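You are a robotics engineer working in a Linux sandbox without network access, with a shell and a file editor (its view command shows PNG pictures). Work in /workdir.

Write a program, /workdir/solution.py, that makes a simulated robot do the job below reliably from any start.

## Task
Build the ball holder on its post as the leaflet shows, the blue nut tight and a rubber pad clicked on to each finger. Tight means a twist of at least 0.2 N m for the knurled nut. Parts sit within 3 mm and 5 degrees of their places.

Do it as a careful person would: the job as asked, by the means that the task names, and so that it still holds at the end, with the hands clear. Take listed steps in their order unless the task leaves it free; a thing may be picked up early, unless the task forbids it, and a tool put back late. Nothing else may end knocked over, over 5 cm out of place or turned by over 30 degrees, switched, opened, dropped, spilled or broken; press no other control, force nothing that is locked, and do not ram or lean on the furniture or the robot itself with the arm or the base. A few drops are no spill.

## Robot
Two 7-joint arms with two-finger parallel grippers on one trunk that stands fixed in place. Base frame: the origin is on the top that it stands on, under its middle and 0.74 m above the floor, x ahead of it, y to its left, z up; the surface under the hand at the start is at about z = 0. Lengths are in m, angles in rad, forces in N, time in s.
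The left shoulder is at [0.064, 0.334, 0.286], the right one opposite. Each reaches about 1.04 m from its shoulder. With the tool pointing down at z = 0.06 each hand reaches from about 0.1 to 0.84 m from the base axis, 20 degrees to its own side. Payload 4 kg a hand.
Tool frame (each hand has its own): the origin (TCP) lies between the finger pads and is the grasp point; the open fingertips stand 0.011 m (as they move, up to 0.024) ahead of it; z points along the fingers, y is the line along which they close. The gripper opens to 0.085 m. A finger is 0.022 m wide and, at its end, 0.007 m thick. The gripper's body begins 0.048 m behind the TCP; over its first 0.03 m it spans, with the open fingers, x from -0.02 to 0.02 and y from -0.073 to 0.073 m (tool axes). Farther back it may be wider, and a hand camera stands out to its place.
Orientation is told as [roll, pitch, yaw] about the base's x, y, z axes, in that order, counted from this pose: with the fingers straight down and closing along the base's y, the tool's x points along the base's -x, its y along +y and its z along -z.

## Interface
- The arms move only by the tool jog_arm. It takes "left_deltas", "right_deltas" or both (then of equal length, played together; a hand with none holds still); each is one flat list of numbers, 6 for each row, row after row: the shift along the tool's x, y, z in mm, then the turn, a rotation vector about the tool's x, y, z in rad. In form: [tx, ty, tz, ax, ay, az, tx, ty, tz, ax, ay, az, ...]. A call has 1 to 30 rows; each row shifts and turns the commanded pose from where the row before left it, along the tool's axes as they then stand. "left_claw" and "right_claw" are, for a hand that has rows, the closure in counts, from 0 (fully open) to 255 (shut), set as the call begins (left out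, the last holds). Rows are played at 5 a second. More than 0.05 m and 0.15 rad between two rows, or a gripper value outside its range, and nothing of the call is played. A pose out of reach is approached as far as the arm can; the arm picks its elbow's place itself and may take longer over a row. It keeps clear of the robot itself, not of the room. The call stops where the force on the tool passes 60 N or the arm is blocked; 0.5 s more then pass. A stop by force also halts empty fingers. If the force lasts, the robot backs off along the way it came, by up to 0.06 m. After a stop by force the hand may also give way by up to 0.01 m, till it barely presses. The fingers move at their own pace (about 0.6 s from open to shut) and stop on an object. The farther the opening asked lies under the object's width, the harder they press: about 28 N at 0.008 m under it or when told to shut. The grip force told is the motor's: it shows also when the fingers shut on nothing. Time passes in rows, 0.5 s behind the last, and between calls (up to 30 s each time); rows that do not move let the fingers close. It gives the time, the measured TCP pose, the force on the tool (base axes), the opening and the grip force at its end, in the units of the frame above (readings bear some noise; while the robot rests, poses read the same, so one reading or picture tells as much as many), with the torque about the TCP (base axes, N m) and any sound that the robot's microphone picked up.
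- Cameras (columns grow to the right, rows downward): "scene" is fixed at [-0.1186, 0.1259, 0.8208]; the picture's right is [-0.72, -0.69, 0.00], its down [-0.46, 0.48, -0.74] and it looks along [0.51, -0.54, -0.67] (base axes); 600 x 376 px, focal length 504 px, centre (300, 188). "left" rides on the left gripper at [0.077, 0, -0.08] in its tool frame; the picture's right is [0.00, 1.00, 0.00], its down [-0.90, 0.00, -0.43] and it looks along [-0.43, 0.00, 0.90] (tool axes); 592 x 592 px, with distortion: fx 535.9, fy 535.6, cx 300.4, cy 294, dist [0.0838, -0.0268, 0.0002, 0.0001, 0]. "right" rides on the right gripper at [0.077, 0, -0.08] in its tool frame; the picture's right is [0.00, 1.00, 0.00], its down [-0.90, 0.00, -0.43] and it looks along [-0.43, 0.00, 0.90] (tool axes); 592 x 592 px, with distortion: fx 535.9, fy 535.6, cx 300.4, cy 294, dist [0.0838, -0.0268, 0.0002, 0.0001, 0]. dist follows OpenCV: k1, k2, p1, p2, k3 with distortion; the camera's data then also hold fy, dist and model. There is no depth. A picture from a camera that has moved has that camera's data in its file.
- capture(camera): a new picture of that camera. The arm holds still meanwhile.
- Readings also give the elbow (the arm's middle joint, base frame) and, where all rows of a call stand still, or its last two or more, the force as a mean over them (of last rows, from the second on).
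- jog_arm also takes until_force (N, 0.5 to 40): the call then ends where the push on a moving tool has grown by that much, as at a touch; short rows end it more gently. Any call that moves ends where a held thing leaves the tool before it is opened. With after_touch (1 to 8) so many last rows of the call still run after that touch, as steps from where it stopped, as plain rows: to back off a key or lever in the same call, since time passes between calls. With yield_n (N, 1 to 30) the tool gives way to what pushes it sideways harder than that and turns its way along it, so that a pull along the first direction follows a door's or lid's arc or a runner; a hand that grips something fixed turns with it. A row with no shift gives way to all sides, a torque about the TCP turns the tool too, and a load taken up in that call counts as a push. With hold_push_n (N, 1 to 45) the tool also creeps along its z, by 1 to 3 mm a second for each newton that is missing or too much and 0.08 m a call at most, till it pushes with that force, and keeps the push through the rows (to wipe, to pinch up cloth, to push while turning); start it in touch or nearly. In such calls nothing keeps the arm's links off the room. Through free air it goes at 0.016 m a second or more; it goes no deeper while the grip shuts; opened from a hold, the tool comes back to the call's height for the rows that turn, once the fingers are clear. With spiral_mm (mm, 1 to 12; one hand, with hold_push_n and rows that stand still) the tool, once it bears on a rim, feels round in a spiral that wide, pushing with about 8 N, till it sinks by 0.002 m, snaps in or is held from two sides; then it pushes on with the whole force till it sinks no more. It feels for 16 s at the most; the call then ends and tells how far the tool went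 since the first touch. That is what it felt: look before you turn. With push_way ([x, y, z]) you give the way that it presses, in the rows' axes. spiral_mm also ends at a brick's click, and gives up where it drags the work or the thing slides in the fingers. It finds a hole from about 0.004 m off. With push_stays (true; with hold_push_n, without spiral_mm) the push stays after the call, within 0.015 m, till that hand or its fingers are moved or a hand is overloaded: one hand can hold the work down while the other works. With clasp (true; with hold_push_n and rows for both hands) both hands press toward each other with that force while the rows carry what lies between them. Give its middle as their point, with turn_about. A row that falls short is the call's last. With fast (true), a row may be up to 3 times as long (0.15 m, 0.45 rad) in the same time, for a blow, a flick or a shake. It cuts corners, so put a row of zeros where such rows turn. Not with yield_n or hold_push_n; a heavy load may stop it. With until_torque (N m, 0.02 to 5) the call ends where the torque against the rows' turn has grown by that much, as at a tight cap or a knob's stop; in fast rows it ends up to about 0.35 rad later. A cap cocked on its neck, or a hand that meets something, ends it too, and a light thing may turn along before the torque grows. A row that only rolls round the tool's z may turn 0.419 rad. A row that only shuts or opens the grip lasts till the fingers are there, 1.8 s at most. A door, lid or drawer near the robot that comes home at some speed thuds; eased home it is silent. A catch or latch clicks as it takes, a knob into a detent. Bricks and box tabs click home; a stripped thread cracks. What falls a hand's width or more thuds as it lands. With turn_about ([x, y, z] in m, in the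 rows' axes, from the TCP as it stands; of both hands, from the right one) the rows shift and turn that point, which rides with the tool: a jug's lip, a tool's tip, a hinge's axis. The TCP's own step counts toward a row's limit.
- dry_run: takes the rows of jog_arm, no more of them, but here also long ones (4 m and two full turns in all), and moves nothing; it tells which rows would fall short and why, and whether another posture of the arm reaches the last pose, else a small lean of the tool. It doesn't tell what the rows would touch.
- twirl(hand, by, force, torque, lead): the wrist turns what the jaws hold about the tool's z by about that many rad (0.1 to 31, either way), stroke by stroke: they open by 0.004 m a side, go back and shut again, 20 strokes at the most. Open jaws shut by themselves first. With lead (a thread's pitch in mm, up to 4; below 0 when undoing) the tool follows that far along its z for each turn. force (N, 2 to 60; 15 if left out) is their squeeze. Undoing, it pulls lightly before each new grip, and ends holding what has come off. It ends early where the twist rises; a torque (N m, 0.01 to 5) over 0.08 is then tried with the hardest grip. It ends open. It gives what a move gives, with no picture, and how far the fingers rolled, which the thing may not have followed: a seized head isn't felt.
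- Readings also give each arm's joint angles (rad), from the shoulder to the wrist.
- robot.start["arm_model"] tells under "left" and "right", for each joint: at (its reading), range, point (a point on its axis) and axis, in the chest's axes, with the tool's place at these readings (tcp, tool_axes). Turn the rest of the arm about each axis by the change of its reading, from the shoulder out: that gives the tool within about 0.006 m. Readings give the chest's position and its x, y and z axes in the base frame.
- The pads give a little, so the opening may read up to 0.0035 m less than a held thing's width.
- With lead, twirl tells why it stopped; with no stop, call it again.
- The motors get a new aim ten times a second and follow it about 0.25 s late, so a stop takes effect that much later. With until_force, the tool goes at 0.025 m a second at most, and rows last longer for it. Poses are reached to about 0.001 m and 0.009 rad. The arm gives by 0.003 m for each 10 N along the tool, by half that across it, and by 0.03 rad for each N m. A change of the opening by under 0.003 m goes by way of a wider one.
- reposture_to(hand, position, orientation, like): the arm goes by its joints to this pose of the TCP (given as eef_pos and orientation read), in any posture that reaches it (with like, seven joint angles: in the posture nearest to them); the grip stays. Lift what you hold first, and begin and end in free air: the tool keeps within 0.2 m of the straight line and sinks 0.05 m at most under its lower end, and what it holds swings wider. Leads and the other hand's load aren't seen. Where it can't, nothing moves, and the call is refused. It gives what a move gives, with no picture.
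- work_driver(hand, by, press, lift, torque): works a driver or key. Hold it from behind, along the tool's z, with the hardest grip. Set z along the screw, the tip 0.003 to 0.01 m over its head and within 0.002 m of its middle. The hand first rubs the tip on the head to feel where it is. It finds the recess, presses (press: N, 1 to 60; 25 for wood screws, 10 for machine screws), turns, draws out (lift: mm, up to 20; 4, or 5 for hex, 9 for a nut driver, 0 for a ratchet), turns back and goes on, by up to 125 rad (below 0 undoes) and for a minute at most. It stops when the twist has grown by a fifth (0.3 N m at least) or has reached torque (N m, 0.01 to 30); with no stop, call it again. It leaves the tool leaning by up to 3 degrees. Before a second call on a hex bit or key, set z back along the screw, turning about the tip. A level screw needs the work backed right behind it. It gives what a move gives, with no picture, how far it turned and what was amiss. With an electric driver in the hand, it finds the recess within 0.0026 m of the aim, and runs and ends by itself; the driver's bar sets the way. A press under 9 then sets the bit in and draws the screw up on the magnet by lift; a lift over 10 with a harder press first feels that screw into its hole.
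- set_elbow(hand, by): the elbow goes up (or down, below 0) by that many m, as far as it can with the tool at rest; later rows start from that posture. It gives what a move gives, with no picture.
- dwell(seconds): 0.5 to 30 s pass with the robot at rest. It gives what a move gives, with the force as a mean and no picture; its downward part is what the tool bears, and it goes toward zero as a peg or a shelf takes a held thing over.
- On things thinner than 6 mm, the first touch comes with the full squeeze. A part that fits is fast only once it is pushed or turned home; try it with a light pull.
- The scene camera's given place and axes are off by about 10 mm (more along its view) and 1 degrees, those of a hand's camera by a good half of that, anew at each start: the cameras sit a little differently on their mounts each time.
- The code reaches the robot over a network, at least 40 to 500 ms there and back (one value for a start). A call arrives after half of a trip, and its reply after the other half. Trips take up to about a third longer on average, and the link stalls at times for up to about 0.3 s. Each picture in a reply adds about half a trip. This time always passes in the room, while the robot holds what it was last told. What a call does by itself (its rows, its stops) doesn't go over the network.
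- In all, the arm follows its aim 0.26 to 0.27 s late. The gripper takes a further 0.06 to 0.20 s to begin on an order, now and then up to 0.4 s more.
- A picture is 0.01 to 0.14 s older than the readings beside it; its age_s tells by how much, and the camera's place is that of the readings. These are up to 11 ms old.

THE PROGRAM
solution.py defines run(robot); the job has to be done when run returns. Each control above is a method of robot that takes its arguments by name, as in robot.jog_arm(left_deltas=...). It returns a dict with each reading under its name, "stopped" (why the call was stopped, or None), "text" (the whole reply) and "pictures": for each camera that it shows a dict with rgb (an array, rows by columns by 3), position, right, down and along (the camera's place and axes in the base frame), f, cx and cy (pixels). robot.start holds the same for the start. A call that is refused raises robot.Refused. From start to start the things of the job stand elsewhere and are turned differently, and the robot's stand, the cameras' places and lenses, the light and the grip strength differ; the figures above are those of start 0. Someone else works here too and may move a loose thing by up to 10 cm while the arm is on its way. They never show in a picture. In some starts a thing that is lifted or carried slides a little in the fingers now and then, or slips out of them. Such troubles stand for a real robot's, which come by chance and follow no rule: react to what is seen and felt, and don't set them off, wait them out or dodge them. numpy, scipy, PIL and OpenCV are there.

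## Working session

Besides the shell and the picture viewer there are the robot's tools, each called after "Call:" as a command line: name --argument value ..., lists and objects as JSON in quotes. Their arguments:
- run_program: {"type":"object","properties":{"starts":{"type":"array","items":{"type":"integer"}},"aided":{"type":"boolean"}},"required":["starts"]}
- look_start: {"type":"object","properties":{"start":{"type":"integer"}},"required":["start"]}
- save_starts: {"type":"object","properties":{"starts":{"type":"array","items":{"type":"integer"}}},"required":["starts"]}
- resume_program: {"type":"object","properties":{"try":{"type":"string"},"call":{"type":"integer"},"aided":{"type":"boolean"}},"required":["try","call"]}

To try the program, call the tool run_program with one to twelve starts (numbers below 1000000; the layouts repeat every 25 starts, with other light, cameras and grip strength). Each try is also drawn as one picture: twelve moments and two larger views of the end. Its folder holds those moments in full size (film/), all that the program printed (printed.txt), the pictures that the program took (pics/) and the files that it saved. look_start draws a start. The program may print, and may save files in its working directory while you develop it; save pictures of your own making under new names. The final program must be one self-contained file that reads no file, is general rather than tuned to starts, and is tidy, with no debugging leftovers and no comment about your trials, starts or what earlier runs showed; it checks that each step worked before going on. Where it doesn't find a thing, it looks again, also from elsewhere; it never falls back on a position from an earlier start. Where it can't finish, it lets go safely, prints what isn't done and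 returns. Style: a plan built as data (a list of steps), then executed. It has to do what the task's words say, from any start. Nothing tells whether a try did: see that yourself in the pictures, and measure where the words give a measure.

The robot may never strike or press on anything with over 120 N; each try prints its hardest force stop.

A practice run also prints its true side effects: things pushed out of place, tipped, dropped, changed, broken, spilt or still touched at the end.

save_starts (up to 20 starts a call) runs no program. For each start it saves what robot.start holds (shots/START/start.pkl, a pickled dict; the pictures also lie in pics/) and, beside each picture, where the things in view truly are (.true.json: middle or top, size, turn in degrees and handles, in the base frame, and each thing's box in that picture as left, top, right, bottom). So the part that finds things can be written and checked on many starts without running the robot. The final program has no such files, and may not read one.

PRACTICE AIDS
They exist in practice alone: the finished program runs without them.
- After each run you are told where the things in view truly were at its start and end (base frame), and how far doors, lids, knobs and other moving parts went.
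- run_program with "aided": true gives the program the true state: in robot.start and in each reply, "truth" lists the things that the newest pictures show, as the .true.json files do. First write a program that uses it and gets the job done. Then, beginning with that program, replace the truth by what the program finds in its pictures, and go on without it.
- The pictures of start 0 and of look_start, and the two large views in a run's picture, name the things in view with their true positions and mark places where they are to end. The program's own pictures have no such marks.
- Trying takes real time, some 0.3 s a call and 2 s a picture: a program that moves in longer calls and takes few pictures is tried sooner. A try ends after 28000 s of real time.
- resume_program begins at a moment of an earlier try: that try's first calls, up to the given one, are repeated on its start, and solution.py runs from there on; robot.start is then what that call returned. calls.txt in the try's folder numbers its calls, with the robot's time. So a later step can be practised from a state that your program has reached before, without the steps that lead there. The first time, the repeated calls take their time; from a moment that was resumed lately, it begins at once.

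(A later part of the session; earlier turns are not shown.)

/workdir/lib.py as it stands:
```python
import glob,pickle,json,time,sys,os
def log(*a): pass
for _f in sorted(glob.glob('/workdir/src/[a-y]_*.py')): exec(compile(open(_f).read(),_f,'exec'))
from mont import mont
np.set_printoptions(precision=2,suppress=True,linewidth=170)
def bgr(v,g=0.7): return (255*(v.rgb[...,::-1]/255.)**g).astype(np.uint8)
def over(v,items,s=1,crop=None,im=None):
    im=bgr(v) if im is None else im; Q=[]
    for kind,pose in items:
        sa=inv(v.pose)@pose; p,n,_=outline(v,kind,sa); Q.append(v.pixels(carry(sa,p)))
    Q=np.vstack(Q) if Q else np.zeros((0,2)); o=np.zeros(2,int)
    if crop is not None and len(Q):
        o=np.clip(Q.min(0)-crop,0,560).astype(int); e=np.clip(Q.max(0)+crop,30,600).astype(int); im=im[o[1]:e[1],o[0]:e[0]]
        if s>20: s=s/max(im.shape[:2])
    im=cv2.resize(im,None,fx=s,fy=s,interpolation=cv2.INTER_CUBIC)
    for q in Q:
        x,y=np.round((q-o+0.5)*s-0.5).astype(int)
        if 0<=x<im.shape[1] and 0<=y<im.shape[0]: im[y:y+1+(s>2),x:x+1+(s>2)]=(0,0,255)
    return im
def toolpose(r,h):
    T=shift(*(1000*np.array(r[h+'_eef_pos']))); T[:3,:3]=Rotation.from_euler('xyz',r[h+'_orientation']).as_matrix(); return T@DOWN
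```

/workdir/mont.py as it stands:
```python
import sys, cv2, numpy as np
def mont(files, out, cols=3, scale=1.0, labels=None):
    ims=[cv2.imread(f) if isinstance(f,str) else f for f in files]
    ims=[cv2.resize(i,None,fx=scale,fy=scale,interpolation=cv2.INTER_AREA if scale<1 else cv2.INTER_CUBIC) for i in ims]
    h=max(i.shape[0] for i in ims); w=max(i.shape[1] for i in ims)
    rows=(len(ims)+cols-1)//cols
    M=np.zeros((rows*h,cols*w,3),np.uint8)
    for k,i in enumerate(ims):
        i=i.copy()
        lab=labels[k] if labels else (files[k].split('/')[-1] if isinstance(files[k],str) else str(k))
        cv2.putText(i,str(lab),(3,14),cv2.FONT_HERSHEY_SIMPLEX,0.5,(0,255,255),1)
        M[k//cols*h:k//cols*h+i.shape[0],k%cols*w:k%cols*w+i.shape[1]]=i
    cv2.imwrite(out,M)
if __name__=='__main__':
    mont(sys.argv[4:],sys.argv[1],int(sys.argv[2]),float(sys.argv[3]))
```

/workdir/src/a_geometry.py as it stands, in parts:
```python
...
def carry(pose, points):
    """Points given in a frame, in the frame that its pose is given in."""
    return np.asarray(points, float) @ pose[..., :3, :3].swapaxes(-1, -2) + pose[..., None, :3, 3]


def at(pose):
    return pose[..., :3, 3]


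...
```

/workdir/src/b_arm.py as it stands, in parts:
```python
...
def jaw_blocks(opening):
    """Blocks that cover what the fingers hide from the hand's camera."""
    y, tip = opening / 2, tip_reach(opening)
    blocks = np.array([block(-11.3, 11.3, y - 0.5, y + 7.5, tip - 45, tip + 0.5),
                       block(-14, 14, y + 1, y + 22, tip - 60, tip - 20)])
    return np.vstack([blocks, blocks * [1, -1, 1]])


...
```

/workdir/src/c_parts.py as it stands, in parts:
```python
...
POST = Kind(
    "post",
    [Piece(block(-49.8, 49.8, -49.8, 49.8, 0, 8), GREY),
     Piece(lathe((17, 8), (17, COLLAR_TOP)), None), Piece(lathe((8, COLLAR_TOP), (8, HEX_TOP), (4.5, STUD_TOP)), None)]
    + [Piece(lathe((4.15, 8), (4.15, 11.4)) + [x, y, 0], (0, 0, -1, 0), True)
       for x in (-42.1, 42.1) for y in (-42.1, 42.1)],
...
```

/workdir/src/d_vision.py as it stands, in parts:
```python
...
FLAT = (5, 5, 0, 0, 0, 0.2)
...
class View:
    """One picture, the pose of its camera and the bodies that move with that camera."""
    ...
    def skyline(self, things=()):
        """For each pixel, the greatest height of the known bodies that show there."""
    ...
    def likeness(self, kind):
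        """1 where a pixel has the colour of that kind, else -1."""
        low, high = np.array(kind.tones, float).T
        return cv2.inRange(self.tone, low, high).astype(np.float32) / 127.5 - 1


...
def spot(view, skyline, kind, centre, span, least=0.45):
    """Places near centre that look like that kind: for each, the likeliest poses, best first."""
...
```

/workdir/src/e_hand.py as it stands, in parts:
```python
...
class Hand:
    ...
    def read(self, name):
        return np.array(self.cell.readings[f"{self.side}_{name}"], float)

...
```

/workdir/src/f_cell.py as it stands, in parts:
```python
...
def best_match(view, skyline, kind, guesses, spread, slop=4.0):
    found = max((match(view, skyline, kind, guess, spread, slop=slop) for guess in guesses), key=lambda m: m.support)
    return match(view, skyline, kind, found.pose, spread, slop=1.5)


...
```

Call:
run_program --starts '[0,2,3,5,7,16,20,21]' --aided true

```text
start 0: the program ran to its end; ended at 37 s after 20 calls; force stops 0; side effects: none; picture: runs/007_start0/film.png
truly, at the start (base frame, m): holder hub middle [0.174, -0.354, 0.013], turned 81.0 degrees; holder finger middle [0.511, -0.325, 0.01], turned 99.0 degrees; holder finger middle [0.356, -0.177, 0.03], turned 29.0 degrees; holder finger middle [0.491, -0.493, 0.01], turned -99.0 degrees; holder finger middle [0.061, -0.636, 0.009], turned 33.0 degrees; holder finger middle [0.259, -0.62, 0.009], turned 75.0 degrees; holder finger middle [0.555, -0.765, 0.009], turned 156.0 degrees; clamp disc middle [0.124, -0.787, 0.004], turned 130.0 degrees; knurled nut middle [0.282, -0.821, 0.008], turned 20.0 degrees; rubber pad middle [0.248, -0.228, 0.009], turned 142.0 degrees; rubber pad middle [0.374,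 -0.553, 0.009], turned -4.0 degrees; rubber pad middle [0.19, -0.522, 0.009], turned 69.0 degrees; rubber pad middle [0.163, -0.689, 0.009], turned 16.0 degrees; rubber pad middle [0.5, -0.667, 0.009], turned -157.0 degrees; rubber pad middle [0.352, -0.834, 0.009], turned 12.0 degrees; air coupling middle [0.37, 0.02, 0.024], turned -90.0 degrees
truly, at the end (base frame, m): holder hub middle [0.174, -0.354, 0.013], turned 81.0 degrees; holder finger middle [0.511, -0.325, 0.01], turned 99.0 degrees; holder finger middle [0.356, -0.177, 0.03], turned 29.0 degrees; holder finger middle [0.491, -0.493, 0.01], turned -99.0 degrees; holder finger middle [0.061, -0.636, 0.009], turned 33.0 degrees; holder finger middle [0.259, -0.62, 0.009], turned 75.0 degrees; holder finger middle [0.555, -0.765, 0.009], turned 156.0 degrees; clamp disc middle [0.124, -0.787, 0.004], turned 130.0 degrees; knurled nut middle [0.282, -0.821, 0.008], turned 20.0 degrees; rubber pad middle [0.248, -0.228, 0.009], turned 142.0 degrees; rubber pad middle [0.374, -0.553, 0.009], turned -4.0 degrees; rubber pad middle [0.19, -0.522, 0.009], turned 69.0 degrees; rubber pad middle [0.163, -0.689, 0.009], turned 16.0 degrees; rubber pad middle [0.5, -0.667, 0.009], turned -157.0 degrees; rubber pad middle [0.352, -0.834, 0.009], turned 12.0 degrees; finger stand middle [0.39, -0.695, 0.011], turned -90.0 degrees
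Traceback (most recent call last):
  File "solution.py", line 1008, in run
    try: _run(Proxy(robot))
         ~~~~^^^^^^^^^^^^^^
  File "solution.py", line 968, in run
    step(cell)
    ~~~~^^^^^^
  File "solution.py", line 954, in calibrate_cameras
    calibrate(cell, hand)
    ~~~~~~~~~^^^^^^^^^^^^
  File "solution.py", line 924, in calibrate
    raise Setback("the plate was not seen often enough")
<run_path>.Setback: the plate was not seen often enough

t 36.2 cpu 2 calls 20

start 2: the program ran to its end; ended at 104 s after 59 calls; force stops 0; side effects: none; picture: runs/007_start2/film.png
truly, at the start (base frame, m): holder hub middle [0.482, 0.132, 0.013], turned -76.0 degrees; holder finger middle [0.35, 0.282, 0.03], turned -23.0 degrees; holder finger middle [0.463, -0.003, 0.009], turned 168.0 degrees; holder finger middle [0.192, -0.093, 0.01], turned 38.0 degrees; holder finger middle [0.469, -0.1, 0.01], turned 31.0 degrees; holder finger middle [0.381, -0.401, 0.009], turned 152.0 degrees; holder finger middle [0.282, -0.204, 0.009], turned 164.0 degrees; clamp disc middle [0.193, 0.002, 0.004], turned -22.0 degrees; knurled nut middle [0.295, -0.063, 0.008], turned 29.0 degrees; rubber pad middle [0.34, 0.113, 0.009], turned 46.0 degrees; rubber pad middle [0.12, 0.078, 0.009], turned 178.0 degrees; rubber pad middle [0.137, 0.184, 0.009], turned -52.0 degrees; rubber pad middle [0.287, 0.119, 0.009], turned 124.0 degrees; rubber pad middle [0.461, -0.217, 0.009], turned 160.0 degrees; rubber pad middle [0.22, -0.306, 0.009], turned -163.0 degrees; finger stand middle [0.39, -0.195, 0.011], turned -90.0 degrees
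truly, at the end (base frame, m): holder finger middle [0.463, -0.003, 0.009], turned 168.0 degrees; holder finger middle [0.192, -0.093, 0.01], turned 38.0 degrees; holder finger middle [0.469, -0.1, 0.01], turned 31.0 degrees; holder finger middle [0.381, -0.401, 0.009], turned 152.0 degrees; holder finger middle [0.282, -0.204, 0.009], turned 164.0 degrees; clamp disc middle [0.193, 0.002, 0.004], turned -22.0 degrees; knurled nut middle [0.295, -0.063, 0.008], turned 29.0 degrees; rubber pad middle [0.34, 0.113, 0.009], turned 46.0 degrees; rubber pad middle [0.12, 0.078, 0.009], turned 178.0 degrees; rubber pad middle [0.137, 0.184, 0.009], turned -52.0 degrees; rubber pad middle [0.287, 0.119, 0.009], turned 124.0 degrees; rubber pad middle [0.461, -0.217, 0.009], turned 160.0 degrees; rubber pad middle [0.22, -0.306, 0.009], turned -163.0 degrees; finger stand middle [0.39, -0.195, 0.011], turned -90.0 degrees; leaflet middle [0.656, -0.021, 0.133], turned -88.0 degrees
t 103.7 cpu 6 calls 59

start 3: the program ran to its end; ended at 116 s after 60 calls; force stops 0; side effects: none; picture: runs/007_start3/film.png
truly, at the start (base frame, m): holder hub middle [0.123, -0.054, 0.013], turned 10.0 degrees; holder finger middle [0.297, 0.382, 0.009], turned -106.0 degrees; holder finger middle [0.384, 0.019, 0.011], turned -11.0 degrees; holder finger middle [0.478, 0.017, 0.01], turned 163.0 degrees; holder finger middle [0.174, -0.194, 0.01], turned 2.0 degrees; holder finger middle [0.229, 0.043, 0.009], turned -59.0 degrees; holder finger middle [0.331, -0.225, 0.01], turned 155.0 degrees; knurled nut middle [0.182, 0.145, 0.008], turned 119.0 degrees; rubber pad middle [0.323, 0.131, 0.009], turned -88.0 degrees; rubber pad middle [0.232,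 0.222, 0.009], turned 88.0 degrees; rubber pad middle [0.573, 0.219, 0.009], turned 10.0 degrees; rubber pad middle [0.256, -0.076, 0.009], turned -150.0 degrees; rubber pad middle [0.516, -0.247, 0.009], turned 147.0 degrees; finger stand middle [0.399, -0.224, 0.011], turned -97.0 degrees; leaflet middle [0.654, -0.05, 0.133], turned -91.0 degrees; finger stand middle [0.39, 0.235, 0.011], turned -90.0 degrees
truly, at the end (base frame, m): holder hub middle [0.123, -0.054, 0.013], turned 10.0 degrees; holder finger middle [0.297, 0.382, 0.009], turned -106.0 degrees; holder finger middle [0.384, 0.019, 0.011], turned -11.0 degrees; holder finger middle [0.478, 0.017, 0.01], turned 163.0 degrees; holder finger middle [0.174, -0.194, 0.01], turned 2.0 degrees; holder finger middle [0.229, 0.043, 0.009], turned -59.0 degrees; holder finger middle [0.331, -0.225, 0.01], turned 155.0 degrees; clamp disc middle [0.153, -0.341, 0.004], turned -44.0 degrees; knurled nut middle [0.182, 0.145, 0.008], turned 119.0 degrees; rubber pad middle [0.323, 0.131, 0.009], turned -88.0 degrees; rubber pad middle [0.232, 0.222, 0.009], turned 88.0 degrees; rubber pad middle [0.573, 0.219, 0.009], turned 10.0 degrees; rubber pad middle [0.256, -0.076, 0.009], turned -150.0 degrees; rubber pad middle [0.516, -0.247, 0.009], turned 147.0 degrees; finger stand middle [0.399, -0.224, 0.011], turned -97.0 degrees; leaflet middle [0.654, -0.05, 0.133], turned -91.0 degrees
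t 115.2 cpu 5 calls 60

start 5: the program ran to its end; ended at 29 s after 19 calls; force stops 0; side effects: none; picture: runs/007_start5/film.png
truly, at the start (base frame, m): holder hub middle [0.083, 0.098, 0.013], turned -97.0 degrees; holder finger middle [0.451, 0.044, 0.009], turned 64.0 degrees; holder finger middle [0.254, 0.041, 0.012], turned 168.0 degrees; holder finger middle [0.185, 0.133, 0.01], turned 113.0 degrees; holder finger middle [0.341, -0.345, 0.009], turned 139.0 degrees; holder finger middle [0.22, -0.031, 0.009], turned 165.0 degrees; holder finger middle [0.516, -0.337, 0.009], turned -157.0 degrees; clamp disc middle [0.113, -0.032, 0.004], turned -64.0 degrees; knurled nut middle [0.421, 0.073, 0.008], turned 73.0 degrees; rubber pad middle [0.252, 0.226, 0.009], turned 23.0 degrees; rubber pad middle [0.277, 0.13, 0.009], turned -156.0 degrees; rubber pad middle [0.466, -0.082, 0.009], turned 68.0 degrees; rubber pad middle [0.379, -0.076, 0.009], turned -78.0 degrees; rubber pad middle [0.212, -0.111, 0.009], turned 29.0 degrees; finger stand middle [0.39, -0.195, 0.011], turned -90.0 degrees; finger stand middle [0.39, 0.235, 0.011], turned -90.0 degrees
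truly, at the end (base frame, m): holder hub middle [0.083, 0.098, 0.013], turned -97.0 degrees; holder finger middle [0.451, 0.044, 0.009], turned 64.0 degrees; holder finger middle [0.254, 0.041, 0.012], turned 168.0 degrees; holder finger middle [0.185, 0.133, 0.01], turned 113.0 degrees; holder finger middle [0.341, -0.345, 0.009], turned 139.0 degrees; holder finger middle [0.22, -0.031, 0.009], turned 165.0 degrees; clamp disc middle [0.113, -0.032, 0.004], turned -64.0 degrees; knurled nut middle [0.421, 0.073, 0.008], turned 73.0 degrees; rubber pad middle [0.277, 0.13, 0.009], turned -156.0 degrees; rubber pad middle [0.379, -0.076, 0.009], turned -78.0 degrees; rubber pad middle [0.212, -0.111, 0.009], turned 29.0 degrees; finger stand middle [0.39, 0.235, 0.011], turned -90.0 degrees; finger stand middle [0.39, -0.195, 0.011], turned -90.0 degrees; leaflet middle [0.655, 0.01, 0.133], turned -89.0 degrees; air coupling middle [0.37, 0.52, 0.024], turned -90.0 degrees; fitting stand middle [0.37, 0.57, 0.008], turned -90.0 degrees
Traceback (most recent call last):
  File "solution.py", line 1008, in run
    try: _run(Proxy(robot))
         ~~~~^^^^^^^^^^^^^^
  File "solution.py", line 968, in run
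    step(cell)
    ~~~~^^^^^^
  File "solution.py", line 954, in calibrate_cameras
    calibrate(cell, hand)
    ~~~~~~~~~^^^^^^^^^^^^
  File "solution.py", line 924, in calibrate
    raise Setback("the plate was not seen often enough")
<run_path>.Setback: the plate was not seen often enough

t 28.8 cpu 2 calls 19

start 7: the program ran to its end; ended at 30 s after 20 calls; force stops 0; side effects: none; picture: runs/007_start7/film.png
truly, at the start (base frame, m): holder hub middle [0.427, -0.026, 0.013], turned 42.0 degrees; holder finger middle [0.248, 0.119, 0.009], turned 60.0 degrees; holder finger middle [0.131, 0.088, 0.01], turned -106.0 degrees; holder finger middle [0.041, 0.207, 0.01], turned 17.0 degrees; holder finger middle [0.412, -0.204, 0.009], turned -104.0 degrees; holder finger middle [0.172, -0.161, 0.009], turned -35.0 degrees; clamp disc middle [0.437, -0.362, 0.004], turned 151.0 degrees; knurled nut middle [0.075, -0.171, 0.008], turned 172.0 degrees; rubber pad middle [0.283, -0.047, 0.009], turned 22.0 degrees; rubber pad middle [0.346, 0.215, 0.009], turned -160.0 degrees; rubber pad middle [0.146, -0.075, 0.009], turned -74.0 degrees; rubber pad middle [0.057, -0.218, 0.009], turned 19.0 degrees; rubber pad middle [0.326, -0.209, 0.009], turned -177.0 degrees; leaflet middle [0.604, -0.133, 0.133], turned -89.0 degrees; parts bin middle [0.59, 0.195, 0.063], turned -88.0 degrees; finger stand middle [0.324, 0.084, 0.011], turned -91.0 degrees
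truly, at the end (base frame, m): holder hub middle [0.427, -0.026, 0.013], turned 42.0 degrees; holder finger middle [0.248, 0.119, 0.009], turned 60.0 degrees; holder finger middle [0.131, 0.088, 0.01], turned -106.0 degrees; holder finger middle [0.041, 0.207, 0.01], turned 17.0 degrees; holder finger middle [0.412, -0.204, 0.009], turned -104.0 degrees; holder finger middle [0.172, -0.161, 0.009], turned -35.0 degrees; clamp disc middle [0.437, -0.362, 0.004], turned 151.0 degrees; knurled nut middle [0.075, -0.171, 0.008], turned 172.0 degrees; rubber pad middle [0.283, -0.047, 0.009], turned 22.0 degrees; rubber pad middle [0.346, 0.215, 0.009], turned -160.0 degrees; rubber pad middle [0.146, -0.075, 0.009], turned -74.0 degrees; rubber pad middle [0.057, -0.218, 0.009], turned 19.0 degrees; rubber pad middle [0.326, -0.209, 0.009], turned -177.0 degrees; finger stand middle [0.34, -0.345, 0.011], turned -90.0 degrees; finger stand middle [0.324, 0.084, 0.011], turned -91.0 degrees; leaflet middle [0.604, -0.133, 0.133], turned -89.0 degrees
Traceback (most recent call last):
  File "solution.py", line 1008, in run
    try: _run(Proxy(robot))
         ~~~~^^^^^^^^^^^^^^
  File "solution.py", line 968, in run
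    step(cell)
    ~~~~^^^^^^
  File "solution.py", line 954, in calibrate_cameras
    calibrate(cell, hand)
    ~~~~~~~~~^^^^^^^^^^^^
  File "solution.py", line 924, in calibrate
    raise Setback("the plate was not seen often enough")
<run_path>.Setback: the plate was not seen often enough

t 29.5 cpu 2 calls 20

start 16: the program ran to its end; ended at 99 s after 54 calls; force stops 0; side effects: none; picture: runs/007_start16/film.png
truly, at the start (base frame, m): holder hub middle [0.073, -0.137, 0.013], turned -95.0 degrees; holder finger middle [0.375, -0.204, 0.01], turned -170.0 degrees; holder finger middle [0.399, 0.059, 0.01], turned 131.0 degrees; holder finger middle [0.332, -0.295, 0.01], turned 124.0 degrees; holder finger middle [0.145, -0.228, 0.009], turned -6.0 degrees; holder finger middle [0.244, -0.201, 0.009], turned 44.0 degrees; clamp disc middle [0.054, -0.243, 0.004], turned 7.0 degrees; knurled nut middle [0.345, -0.119, 0.008], turned -51.0 degrees; rubber pad middle [0.126, 0.202, 0.009], turned 121.0 degrees; rubber pad middle [0.264, 0.316, 0.009], turned 98.0 degrees; rubber pad middle [0.091, 0.002, 0.009], turned -70.0 degrees; rubber pad middle [0.439, -0.393, 0.009], turned 168.0 degrees; rubber pad middle [0.102, -0.046, 0.009], turned 62.0 degrees; leaflet middle [0.558, -0.087, 0.133], turned -88.0 degrees; finger stand middle [0.276, -0.29, 0.011], turned -93.0 degrees; parts bin middle [0.54, 0.245, 0.063], turned -88.0 degrees
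truly, at the end (base frame, m): holder hub middle [0.073, -0.137, 0.013], turned -95.0 degrees; holder finger middle [0.375, -0.204, 0.01], turned -170.0 degrees; holder finger middle [0.399, 0.059, 0.01], turned 131.0 degrees; holder finger middle [0.332, -0.295, 0.01], turned 124.0 degrees; holder finger middle [0.145, -0.228, 0.009], turned -6.0 degrees; holder finger middle [0.244, -0.201, 0.009], turned 44.0 degrees; clamp disc middle [0.054, -0.243, 0.004], turned 7.0 degrees; knurled nut middle [0.345, -0.119, 0.008], turned -51.0 degrees; rubber pad middle [0.126, 0.202, 0.009], turned 121.0 degrees; rubber pad middle [0.264, 0.316, 0.009], turned 98.0 degrees; rubber pad middle [0.091, 0.002, 0.009], turned -70.0 degrees; rubber pad middle [0.439, -0.393, 0.009], turned 168.0 degrees; rubber pad middle [0.102, -0.046, 0.009], turned 62.0 degrees; finger stand middle [0.276, -0.29, 0.011], turned -93.0 degrees; leaflet middle [0.558, -0.087, 0.133], turned -88.0 degrees
t 98.6 cpu 5 calls 54

start 20: the program ran to its end; ended at 34 s after 20 calls; force stops 0; side effects: none; picture: runs/007_start20/film.png
truly, at the start (base frame, m): holder hub middle [0.447, 0.034, 0.013], turned -23.0 degrees; holder finger middle [0.262, 0.294, 0.009], turned 81.0 degrees; holder finger middle [0.454, -0.095, 0.01], turned 0.0 degrees; holder finger middle [0.134, 0.124, 0.01], turned -79.0 degrees; holder finger middle [0.25, -0.242, 0.009], turned 90.0 degrees; holder finger middle [0.251, 0.039, 0.01], turned -63.0 degrees; holder finger middle [0.232, -0.322, 0.012], turned -134.0 degrees; clamp disc middle [0.078, -0.236, 0.004], turned 96.0 degrees; knurled nut middle [0.239, 0.154, 0.008], turned -48.0 degrees; rubber pad middle [0.364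, 0.102, 0.009], turned 14.0 degrees; rubber pad middle [0.451, 0.351, 0.009], turned 80.0 degrees; rubber pad middle [0.213, -0.076, 0.009], turned -131.0 degrees; rubber pad middle [0.408, -0.329, 0.009], turned 99.0 degrees; rubber pad middle [0.333, -0.081, 0.009], turned 147.0 degrees; finger stand middle [0.39, 0.235, 0.011], turned -90.0 degrees; finger stand middle [0.39, -0.195, 0.011], turned -90.0 degrees
truly, at the end (base frame, m): holder hub middle [0.447, 0.034, 0.013], turned -23.0 degrees; holder finger middle [0.262, 0.294, 0.009], turned 81.0 degrees; holder finger middle [0.134, 0.124, 0.01], turned -79.0 degrees; holder finger middle [0.25, -0.242, 0.009], turned 90.0 degrees; holder finger middle [0.251, 0.039, 0.01], turned -63.0 degrees; holder finger middle [0.232, -0.322, 0.012], turned -134.0 degrees; clamp disc middle [0.078, -0.236, 0.004], turned 96.0 degrees; knurled nut middle [0.239, 0.154, 0.008], turned -48.0 degrees; rubber pad middle [0.364, 0.102, 0.009], turned 14.0 degrees; rubber pad middle [0.451, 0.351, 0.009], turned 80.0 degrees; rubber pad middle [0.213, -0.076, 0.009], turned -131.0 degrees; rubber pad middle [0.408, -0.329, 0.009], turned 99.0 degrees; rubber pad middle [0.333, -0.081, 0.009], turned 147.0 degrees; finger stand middle [0.39, 0.235, 0.011], turned -90.0 degrees; finger stand middle [0.39, -0.195, 0.011], turned -90.0 degrees; leaflet middle [0.627, -0.041, 0.133], turned -84.0 degrees
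Traceback (most recent call last):
  File "solution.py", line 1008, in run
    try: _run(Proxy(robot))
         ~~~~^^^^^^^^^^^^^^
  File "solution.py", line 968, in run
    step(cell)
    ~~~~^^^^^^
  File "solution.py", line 954, in calibrate_cameras
    calibrate(cell, hand)
    ~~~~~~~~~^^^^^^^^^^^^
  File "solution.py", line 924, in calibrate
    raise Setback("the plate was not seen often enough")
<run_path>.Setback: the plate was not seen often enough

t 33.2 cpu 2 calls 20

start 21: the program ran to its end; ended at 33 s after 18 calls; force stops 0; side effects: none; picture: runs/007_start21/film.png
truly, at the start (base frame, m): holder hub middle [0.397, 0.194, 0.013], turned -146.0 degrees; holder finger middle [0.412, 0.102, 0.009], turned 175.0 degrees; holder finger middle [0.149, 0.142, 0.01], turned 163.0 degrees; holder finger middle [0.3, 0.063, 0.01], turned -79.0 degrees; holder finger middle [0.114, -0.076, 0.009], turned -111.0 degrees; holder finger middle [0.373, -0.193, 0.01], turned 109.0 degrees; holder finger middle [0.206, -0.107, 0.009], turned 51.0 degrees; clamp disc middle [0.023, 0.145, 0.004], turned 111.0 degrees; knurled nut middle [0.214, -0.291, 0.008], turned -100.0 degrees; rubber pad middle [0.091, 0.011, 0.009], turned -156.0 degrees; rubber pad middle [0.372, 0.006, 0.009], turned 35.0 degrees; rubber pad middle [0.14, -0.23, 0.009], turned -61.0 degrees; rubber pad middle [0.385, -0.238, 0.009], turned -43.0 degrees; rubber pad middle [0.375, -0.057, 0.009], turned 166.0 degrees; leaflet middle [0.554, -0.007, 0.133], turned -91.0 degrees; parts bin middle [0.54, 0.345, 0.063], turned -88.0 degrees
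truly, at the end (base frame, m): holder hub middle [0.397, 0.194, 0.013], turned -146.0 degrees; holder finger middle [0.412, 0.102, 0.009], turned 175.0 degrees; holder finger middle [0.149, 0.142, 0.01], turned 163.0 degrees; holder finger middle [0.3, 0.063, 0.01], turned -79.0 degrees; holder finger middle [0.114, -0.076, 0.009], turned -111.0 degrees; holder finger middle [0.373, -0.193, 0.01], turned 109.0 degrees; holder finger middle [0.206, -0.107, 0.009], turned 51.0 degrees; clamp disc middle [0.023, 0.145, 0.004], turned 111.0 degrees; knurled nut middle [0.214, -0.291, 0.008], turned -100.0 degrees; rubber pad middle [0.091, 0.011, 0.009], turned -156.0 degrees; rubber pad middle [0.372, 0.006, 0.009], turned 35.0 degrees; rubber pad middle [0.14, -0.23, 0.009], turned -61.0 degrees; rubber pad middle [0.385, -0.238, 0.009], turned -43.0 degrees; rubber pad middle [0.375, -0.057, 0.009], turned 166.0 degrees; finger stand middle [0.307, -0.219, 0.011], turned -88.0 degrees; leaflet middle [0.554, -0.007, 0.133], turned -91.0 degrees
Traceback (most recent call last):
  File "solution.py", line 1008, in run
    try: _run(Proxy(robot))
         ~~~~^^^^^^^^^^^^^^
  File "solution.py", line 968, in run
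    step(cell)
    ~~~~^^^^^^
  File "solution.py", line 954, in calibrate_cameras
    calibrate(cell, hand)
    ~~~~~~~~~^^^^^^^^^^^^
  File "solution.py", line 924, in calibrate
    raise Setback("the plate was not seen often enough")
<run_path>.Setback: the plate was not seen often enough

t 32.2 cpu 2 calls 18
```

```bash
cd /workdir && cat >> lib.py <<'E'
def load_views(run):
    out=[]
    with open(f'/workdir/runs/{run}/views.pkl','rb') as f:
        while True:
            try: out.append(pickle.load(f))
            except EOFError: break
    for d in out: d['run']=run
    return out
def mkview(d,mount=None,mat='own'):
    f=sorted(glob.glob(f"/workdir/runs/{d['run']}/pics/{d['call']:03d}_{d['side']}.png"))
    p=dict(d['pic']); p['rgb']=cv2.imread(f[0])[...,::-1].copy()
    return View(p,d['tool']@(d['mount'] if mount is None else mount),carry(d['tool'],jaw_blocks(d['opening'])),d['mat'] if isinstance(mat,str) else mat)
E
cut -c1-200 runs/007_start2/log.txt; grep -h "calib " runs/007_start{0,5}/log.txt | cut -c1-150; ls runs/007_start0/pics | grep png | xargs; head -12 runs/007_start2/trace.txt | cut -c1-260
cat > t2.py <<'E'
from lib import *
ims=[]
for r in (0,5,7):
    for d in load_views(f'007_start{r}')[:5]:
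        v=mkview(d); sk=v.skyline(); c=at(d['things'][0][1])
        pl=spot(v,sk,POST,c,130,0.2)
        ms=[best_match(v,sk,POST,g[:2],FLAT) for g in pl[:1]]
        im=over(v,[(POST,m.pose) for m in ms]); im[(v.likeness(POST)>0)&(np.indices(sk.shape).sum(0)%4==0)]=(255,0,0); im[(sk>900)&(np.indices(sk.shape).sum(0)%6==0)]=(0,255,255)
        ims.append(im); print(r,v.mat,[(round(m.support,2)) for m in ms])
mont(ims,'view/a.png',5,0.52)
E
python t2.py
```

```text
[2 3] post [317.6   24.51   0.  ] 0.84
[6 7] calib right 330 [ 0.44  0.72 -0.48  1.26 -0.02  1.52  2.28] ([308.7  19.7  -0. ], 0.67, 0.79)
[9 12] calib right 210 [ 1.32  0.58  0.43  1.81 -0.24  0.82  1.31] ([310.88  26.88   0.  ], 0.49, 0.72)
[12 17] calib right 200 [ 0.64  0.46  0.01  2.29 -1.24  0.39  2.12] ([318.69  28.56   0.  ], 0.47, 0.81)
[16 26] calib right 270 [ 0.83  0.69 -0.51  1.48 -2.61 -1.24  2.23] ([322.78  22.3    0.  ], 0.64, 0.81)
[19 31] calib right 190 [ 1.24  0.83 -0.08  1.52 -2.68 -1.2   1.12] ()
[19 31] calibrated right [-3.09  7.13  8.56  2.18  9.01  0.93  6.13 -0.49 -2.23] [-0.26 -0.57  0.31] 0.69
[19 31] post [314.83  19.21  -0.  ] 0.01
[25 47] calib left 330 [ 0.48  0.47 -0.05  1.63 -0.38  1.29  2.24] ([320.89  18.12   0.  ], 0.82, 0.82)
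[28 52] calib left 210 [-0.03  0.8  -0.03  2.23 -1.22  0.92  2.68] ()
[31 56] calib left 200 [ 0.53  0.44  0.03  2.33 -1.24  0.43  2.23] ([319.04  24.08   0.  ], 0.79, 0.86)
[35 64] calib left 270 [ 0.18  0.68 -0.93  1.71 -2.59 -1.08  1.85] ([309.26  23.6    0.  ], 0.66, 0.69)
[38 70] calib left 190 [ 0.71  0.65 -0.49  1.85 -2.56 -0.91  0.56] ([309.78  17.85   0.  ], 0.87, 0.87)
[38 70] calibrated left [  3.83  -3.78  -1.25   2.35   0.33  23.33   0.45   0.56 -23.92] [ 0.91 -0.21  0.2 ] 0.75
[38 70] post [315.28  19.78  -0.  ] -1.36
[41 75] survey left [185.36 299.53 449.84] [ 0.95 -0.16 -0.05  1.98 -2.92 -1.7   0.53]
[44 79] survey left [444.92 299.63 450.03] [ 0.46  0.31 -0.03  1.47 -2.75 -1.59  1.02]
[47 83] survey left [445.38  19.84 449.95] [ 0.99  0.37 -0.07  1.38 -2.67 -1.42  1.47]
[51 90] survey left [184.81  19.66 450.18] [ 1.6  -0.19 -0.05  2.   -2.71 -1.18  1.85]
[56 100] survey left [ 185.22 -260.83  450.03] [ 1.13  0.38 -0.52  1.42 -2.66 -1.05  2.41]
[59 104] survey left [ 445.16 -259.96  449.62] [ 0.91  0.66 -0.5   0.97 -2.52 -1.27  2.28]
[6 10] calib right 330 [-0.12  0.4  -0.02  1.75  0.27  1.38 -2.63] ([ 308.21 -470.77   -0.  ], 0.46, 0.92)
[9 14] calib right 210 [ 0.5   0.81  0.04  2.12  0.73  1.04 -2.63] ([ 303.59 -483.83    0.  ], 0.45, 0.78)
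[12 18] calib right 200 [ 0.03  0.49  0.02  2.21  0.56  0.76 -2.57] ()
[17 30] calib right 270 [-1.01  0.44  0.06  1.99  2.67 -1.04 -1.85] ()
[20 36] calib right 190 [-1.03  0.69  0.04  1.96  2.67 -1.03 -0.72] ()
[6 6] calib right 330 [ 0.43  0.69 -0.48  1.31 -0.03  1.5   2.29] ()
[9 11] calib right 210 [ 1.32  0.58  0.45  1.83 -0.27  0.81  1.35] ()
[12 16] calib right 200 [ 0.62  0.46  0.01  2.29 -1.25  0.39  2.14] ()
[16 24] calib right 270 [ 0.81  0.69 -0.53  1.51 -2.59 -1.24  2.21] ([316.21  20.49   0.  ], 0.50, 0.78)
[19 29] calib right 190 [ 1.23  0.83 -0.09  1.52 -2.67 -1.19  1.11] ([317.79  17.17   0.  ], 0.46, 0.47)
000_left.png 000_right.png 000_scene.png 001_scene.png 007_right.png 011_right.png 014_right.png 021_right.png 025_right.png
[1 0.0] capture {'camera': 'scene'}
[2 2.9] reposture_to {'position': [0.36, 0.455, 0.4], 'orientation': [-0.0, -0.0, 0.785]} -> [359.6 455.3 399.8] w85.1 F[0.8, 0.3, -0.5] M[0.03, 0.01, 0.04] dq0.04 
[3 4.0] reposture_to {'position': [0.36, 0.455, 0.4], 'orientation': [-0.0, -0.0, 0.785]} -> [359.8 454.8 399.9] w85.1 F[-0.6, -0.4, -0.1] M[-0.02, 0.01, -0.03] dq0.03 
[4 6.0] reposture_to {'position': [0.353, 0.024, 0.224], 'orientation': [0.001, 0.444, -0.001]} -> [352.3  24.1 224. ] w85.1 F[0.4, -0.2, 0.9] M[-0.02, 0.01, 0.0] dq0.03 
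[5 6.9] jog_arm {'right_deltas': [0.0, 0.0, 0.0, 0.0, 0.0, 0.0, 1], 'right_claw': 0} -> [352.5  23.8 224.2] w85.1 F[0.07, 0.49, 0.21] M[0.02, 0.01, -0.02] right joints allow a turn about the tool's z of: [6.109, -1.571]
[6 6.9] capture {'camera': 'right'}
[7 11.2] reposture_to {'position': [0.299, 0.036, 0.108], 'orientation': [0.001, -0.056, -1.048]} -> [298.6  36.5 108.7] w85.1 F[-0.9, 0.2, 0.2] M[0.02, -0.01, 0.01] dq0.02 
[8 12.1] jog_arm {'right_deltas': [0.0, 0.0, 0.0, 0.0, 0.0, 0.0, 1], 'right_claw': 0} -> [298.5  36.5 108.7] w85.1 F[-0.19, 0.05, 0.23] M[0.01, 0.07, 0.0] right joints allow a turn about the tool's z of: [5.061, -2.967]
[9 12.1] capture {'camera': 'right'}
[10 16.4] reposture_to {'position': [0.308, -0.015, 0.094], 'orientation': [0.001, 0.444, -1.572]} -> [308.7 -15.   94.3] w85.1 F[0.2, 0.1, 0.5] M[0.01, 0.01, -0.03] dq0.01 
[11 17.4] jog_arm {'right_deltas': [0.0, 0.0, 0.0, 0.0, 0.0, 0.0, 1], 'right_claw': 0} -> [308.6 -15.   94.4] w85.1 F[-0.06, -0.2, 0.21] M[-0.02, 0.0, -0.03] right joints allow a turn about the tool's z of: [5.236, -3.491]
[12 17.4] capture {'camera': 'right'}Traceback (most recent call last):
  File "/workdir/t2.py", line 5, in <module>
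    v=mkview(d); sk=v.skyline(); c=at(d['things'][0][1])
  File "/workdir/lib.py", line 32, in mkview
    p=dict(d['pic']); p['rgb']=cv2.imread(f[0])[...,::-1].copy()
                                          ~^^^
IndexError: list index out of range
```

View /workdir/view/a.png

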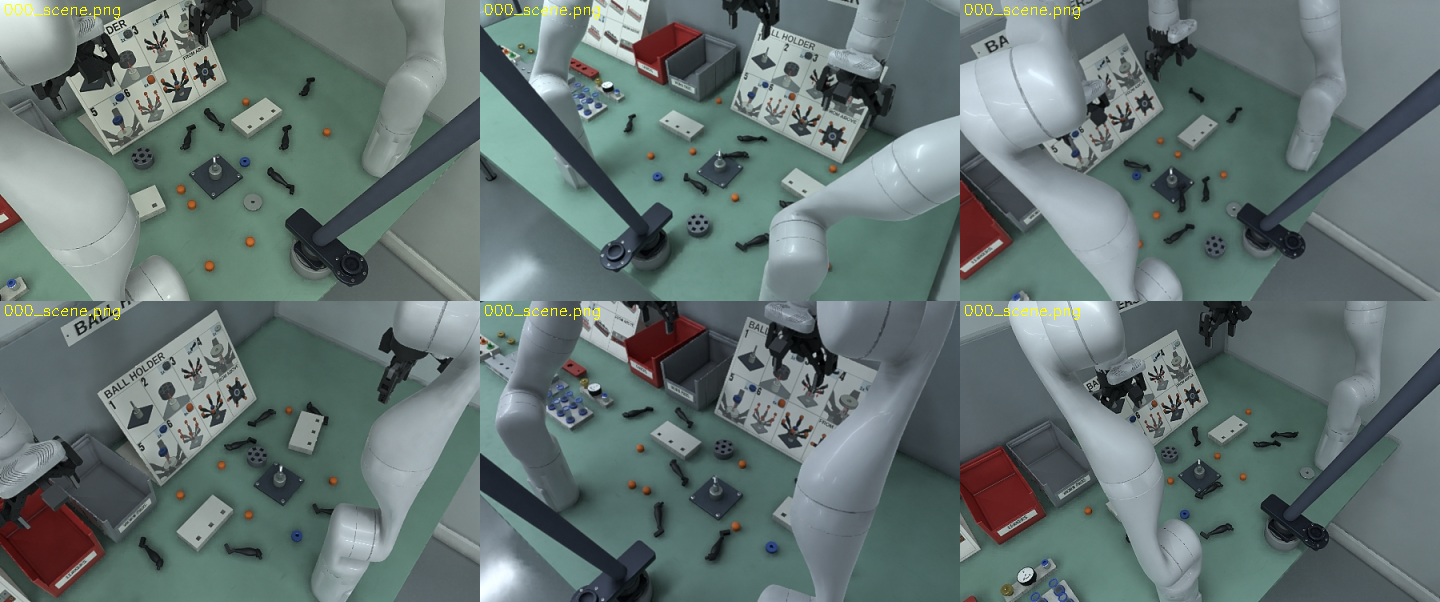

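```bash
cd /workdir && python - <<'E'
p='lib.py'; s=open(p).read()
s=s.replace("    for d in out: d['run']=run\n","""    for side in('left','right'):
        fs=sorted((f for f in glob.glob(f'/workdir/runs/{run}/pics/*_{side}.png') if not os.path.basename(f).startswith('000_')),key=lambda f:int(os.path.basename(f).split('_')[0]))
        ds=[d for d in out if d['side']==side]
        for d,f in zip(ds,fs[-len(ds):] if len(fs)>len(ds) else fs): d['file']=f
""")
s=s.replace("""    f=sorted(glob.glob(f"/workdir/runs/{d['run']}/pics/{d['call']:03d}_{d['side']}.png"))\n""","").replace("cv2.imread(f[0])","cv2.imread(d['file'])")
open(p,'w').write(s)
E
cat > t2.py <<'E'
from lib import *
ims=[]
for r,o in ((0,0),(5,0),(2,5)):
    for d in load_views(f'007_start{r}')[o:o+5]:
        v=mkview(d); sk=v.skyline(); c=at(d['things'][0][1])
        pl=spot(v,sk,POST,c,130,0.2)
        ms=[best_match(v,sk,POST,g[:2],(5,5,10,0.02,0.02,0.2)) for g in pl[:1]]
        im=over(v,[(POST,m.pose) for m in ms]); im[(v.likeness(POST)>0)&(np.indices(sk.shape).sum(0)%4==0)]=(255,0,0); im[(sk>900)&(np.indices(sk.shape).sum(0)%6==0)]=(0,255,255)
        ims.append(im); print(r,v.mat,[(round(m.support,2)) for m in ms])
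mont(ims,'view/a.png',5,0.56)
E
python t2.py
```

```text
0 [0.17 0.2  4.3 ] [np.float64(0.92)]
0 [0.17 0.21 4.39] [np.float64(0.78)]
0 [0.17 0.2  4.34] [np.float64(0.92)]
0 [0.16 0.2  4.55] [np.float64(0.8)]
0 [0.16 0.2  4.52] [np.float64(0.9)]
5 [0.18 0.24 4.55] [np.float64(0.82)]
5 [0.19 0.25 4.36] [np.float64(0.82)]
5 [0.18 0.25 4.4 ] [np.float64(0.83)]
5 [0.18 0.25 4.5 ] [np.float64(0.78)]
5 [0.18 0.25 4.44] [np.float64(0.85)]
2 [0.2  0.15 4.52] [np.float64(0.83)]
2 [0.2  0.16 4.46] [np.float64(0.77)]
2 [0.2  0.15 4.42] [np.float64(0.86)]
2 [0.19 0.15 4.48] [np.float64(0.75)]
2 [0.2  0.16 4.37] [np.float64(0.87)]
```

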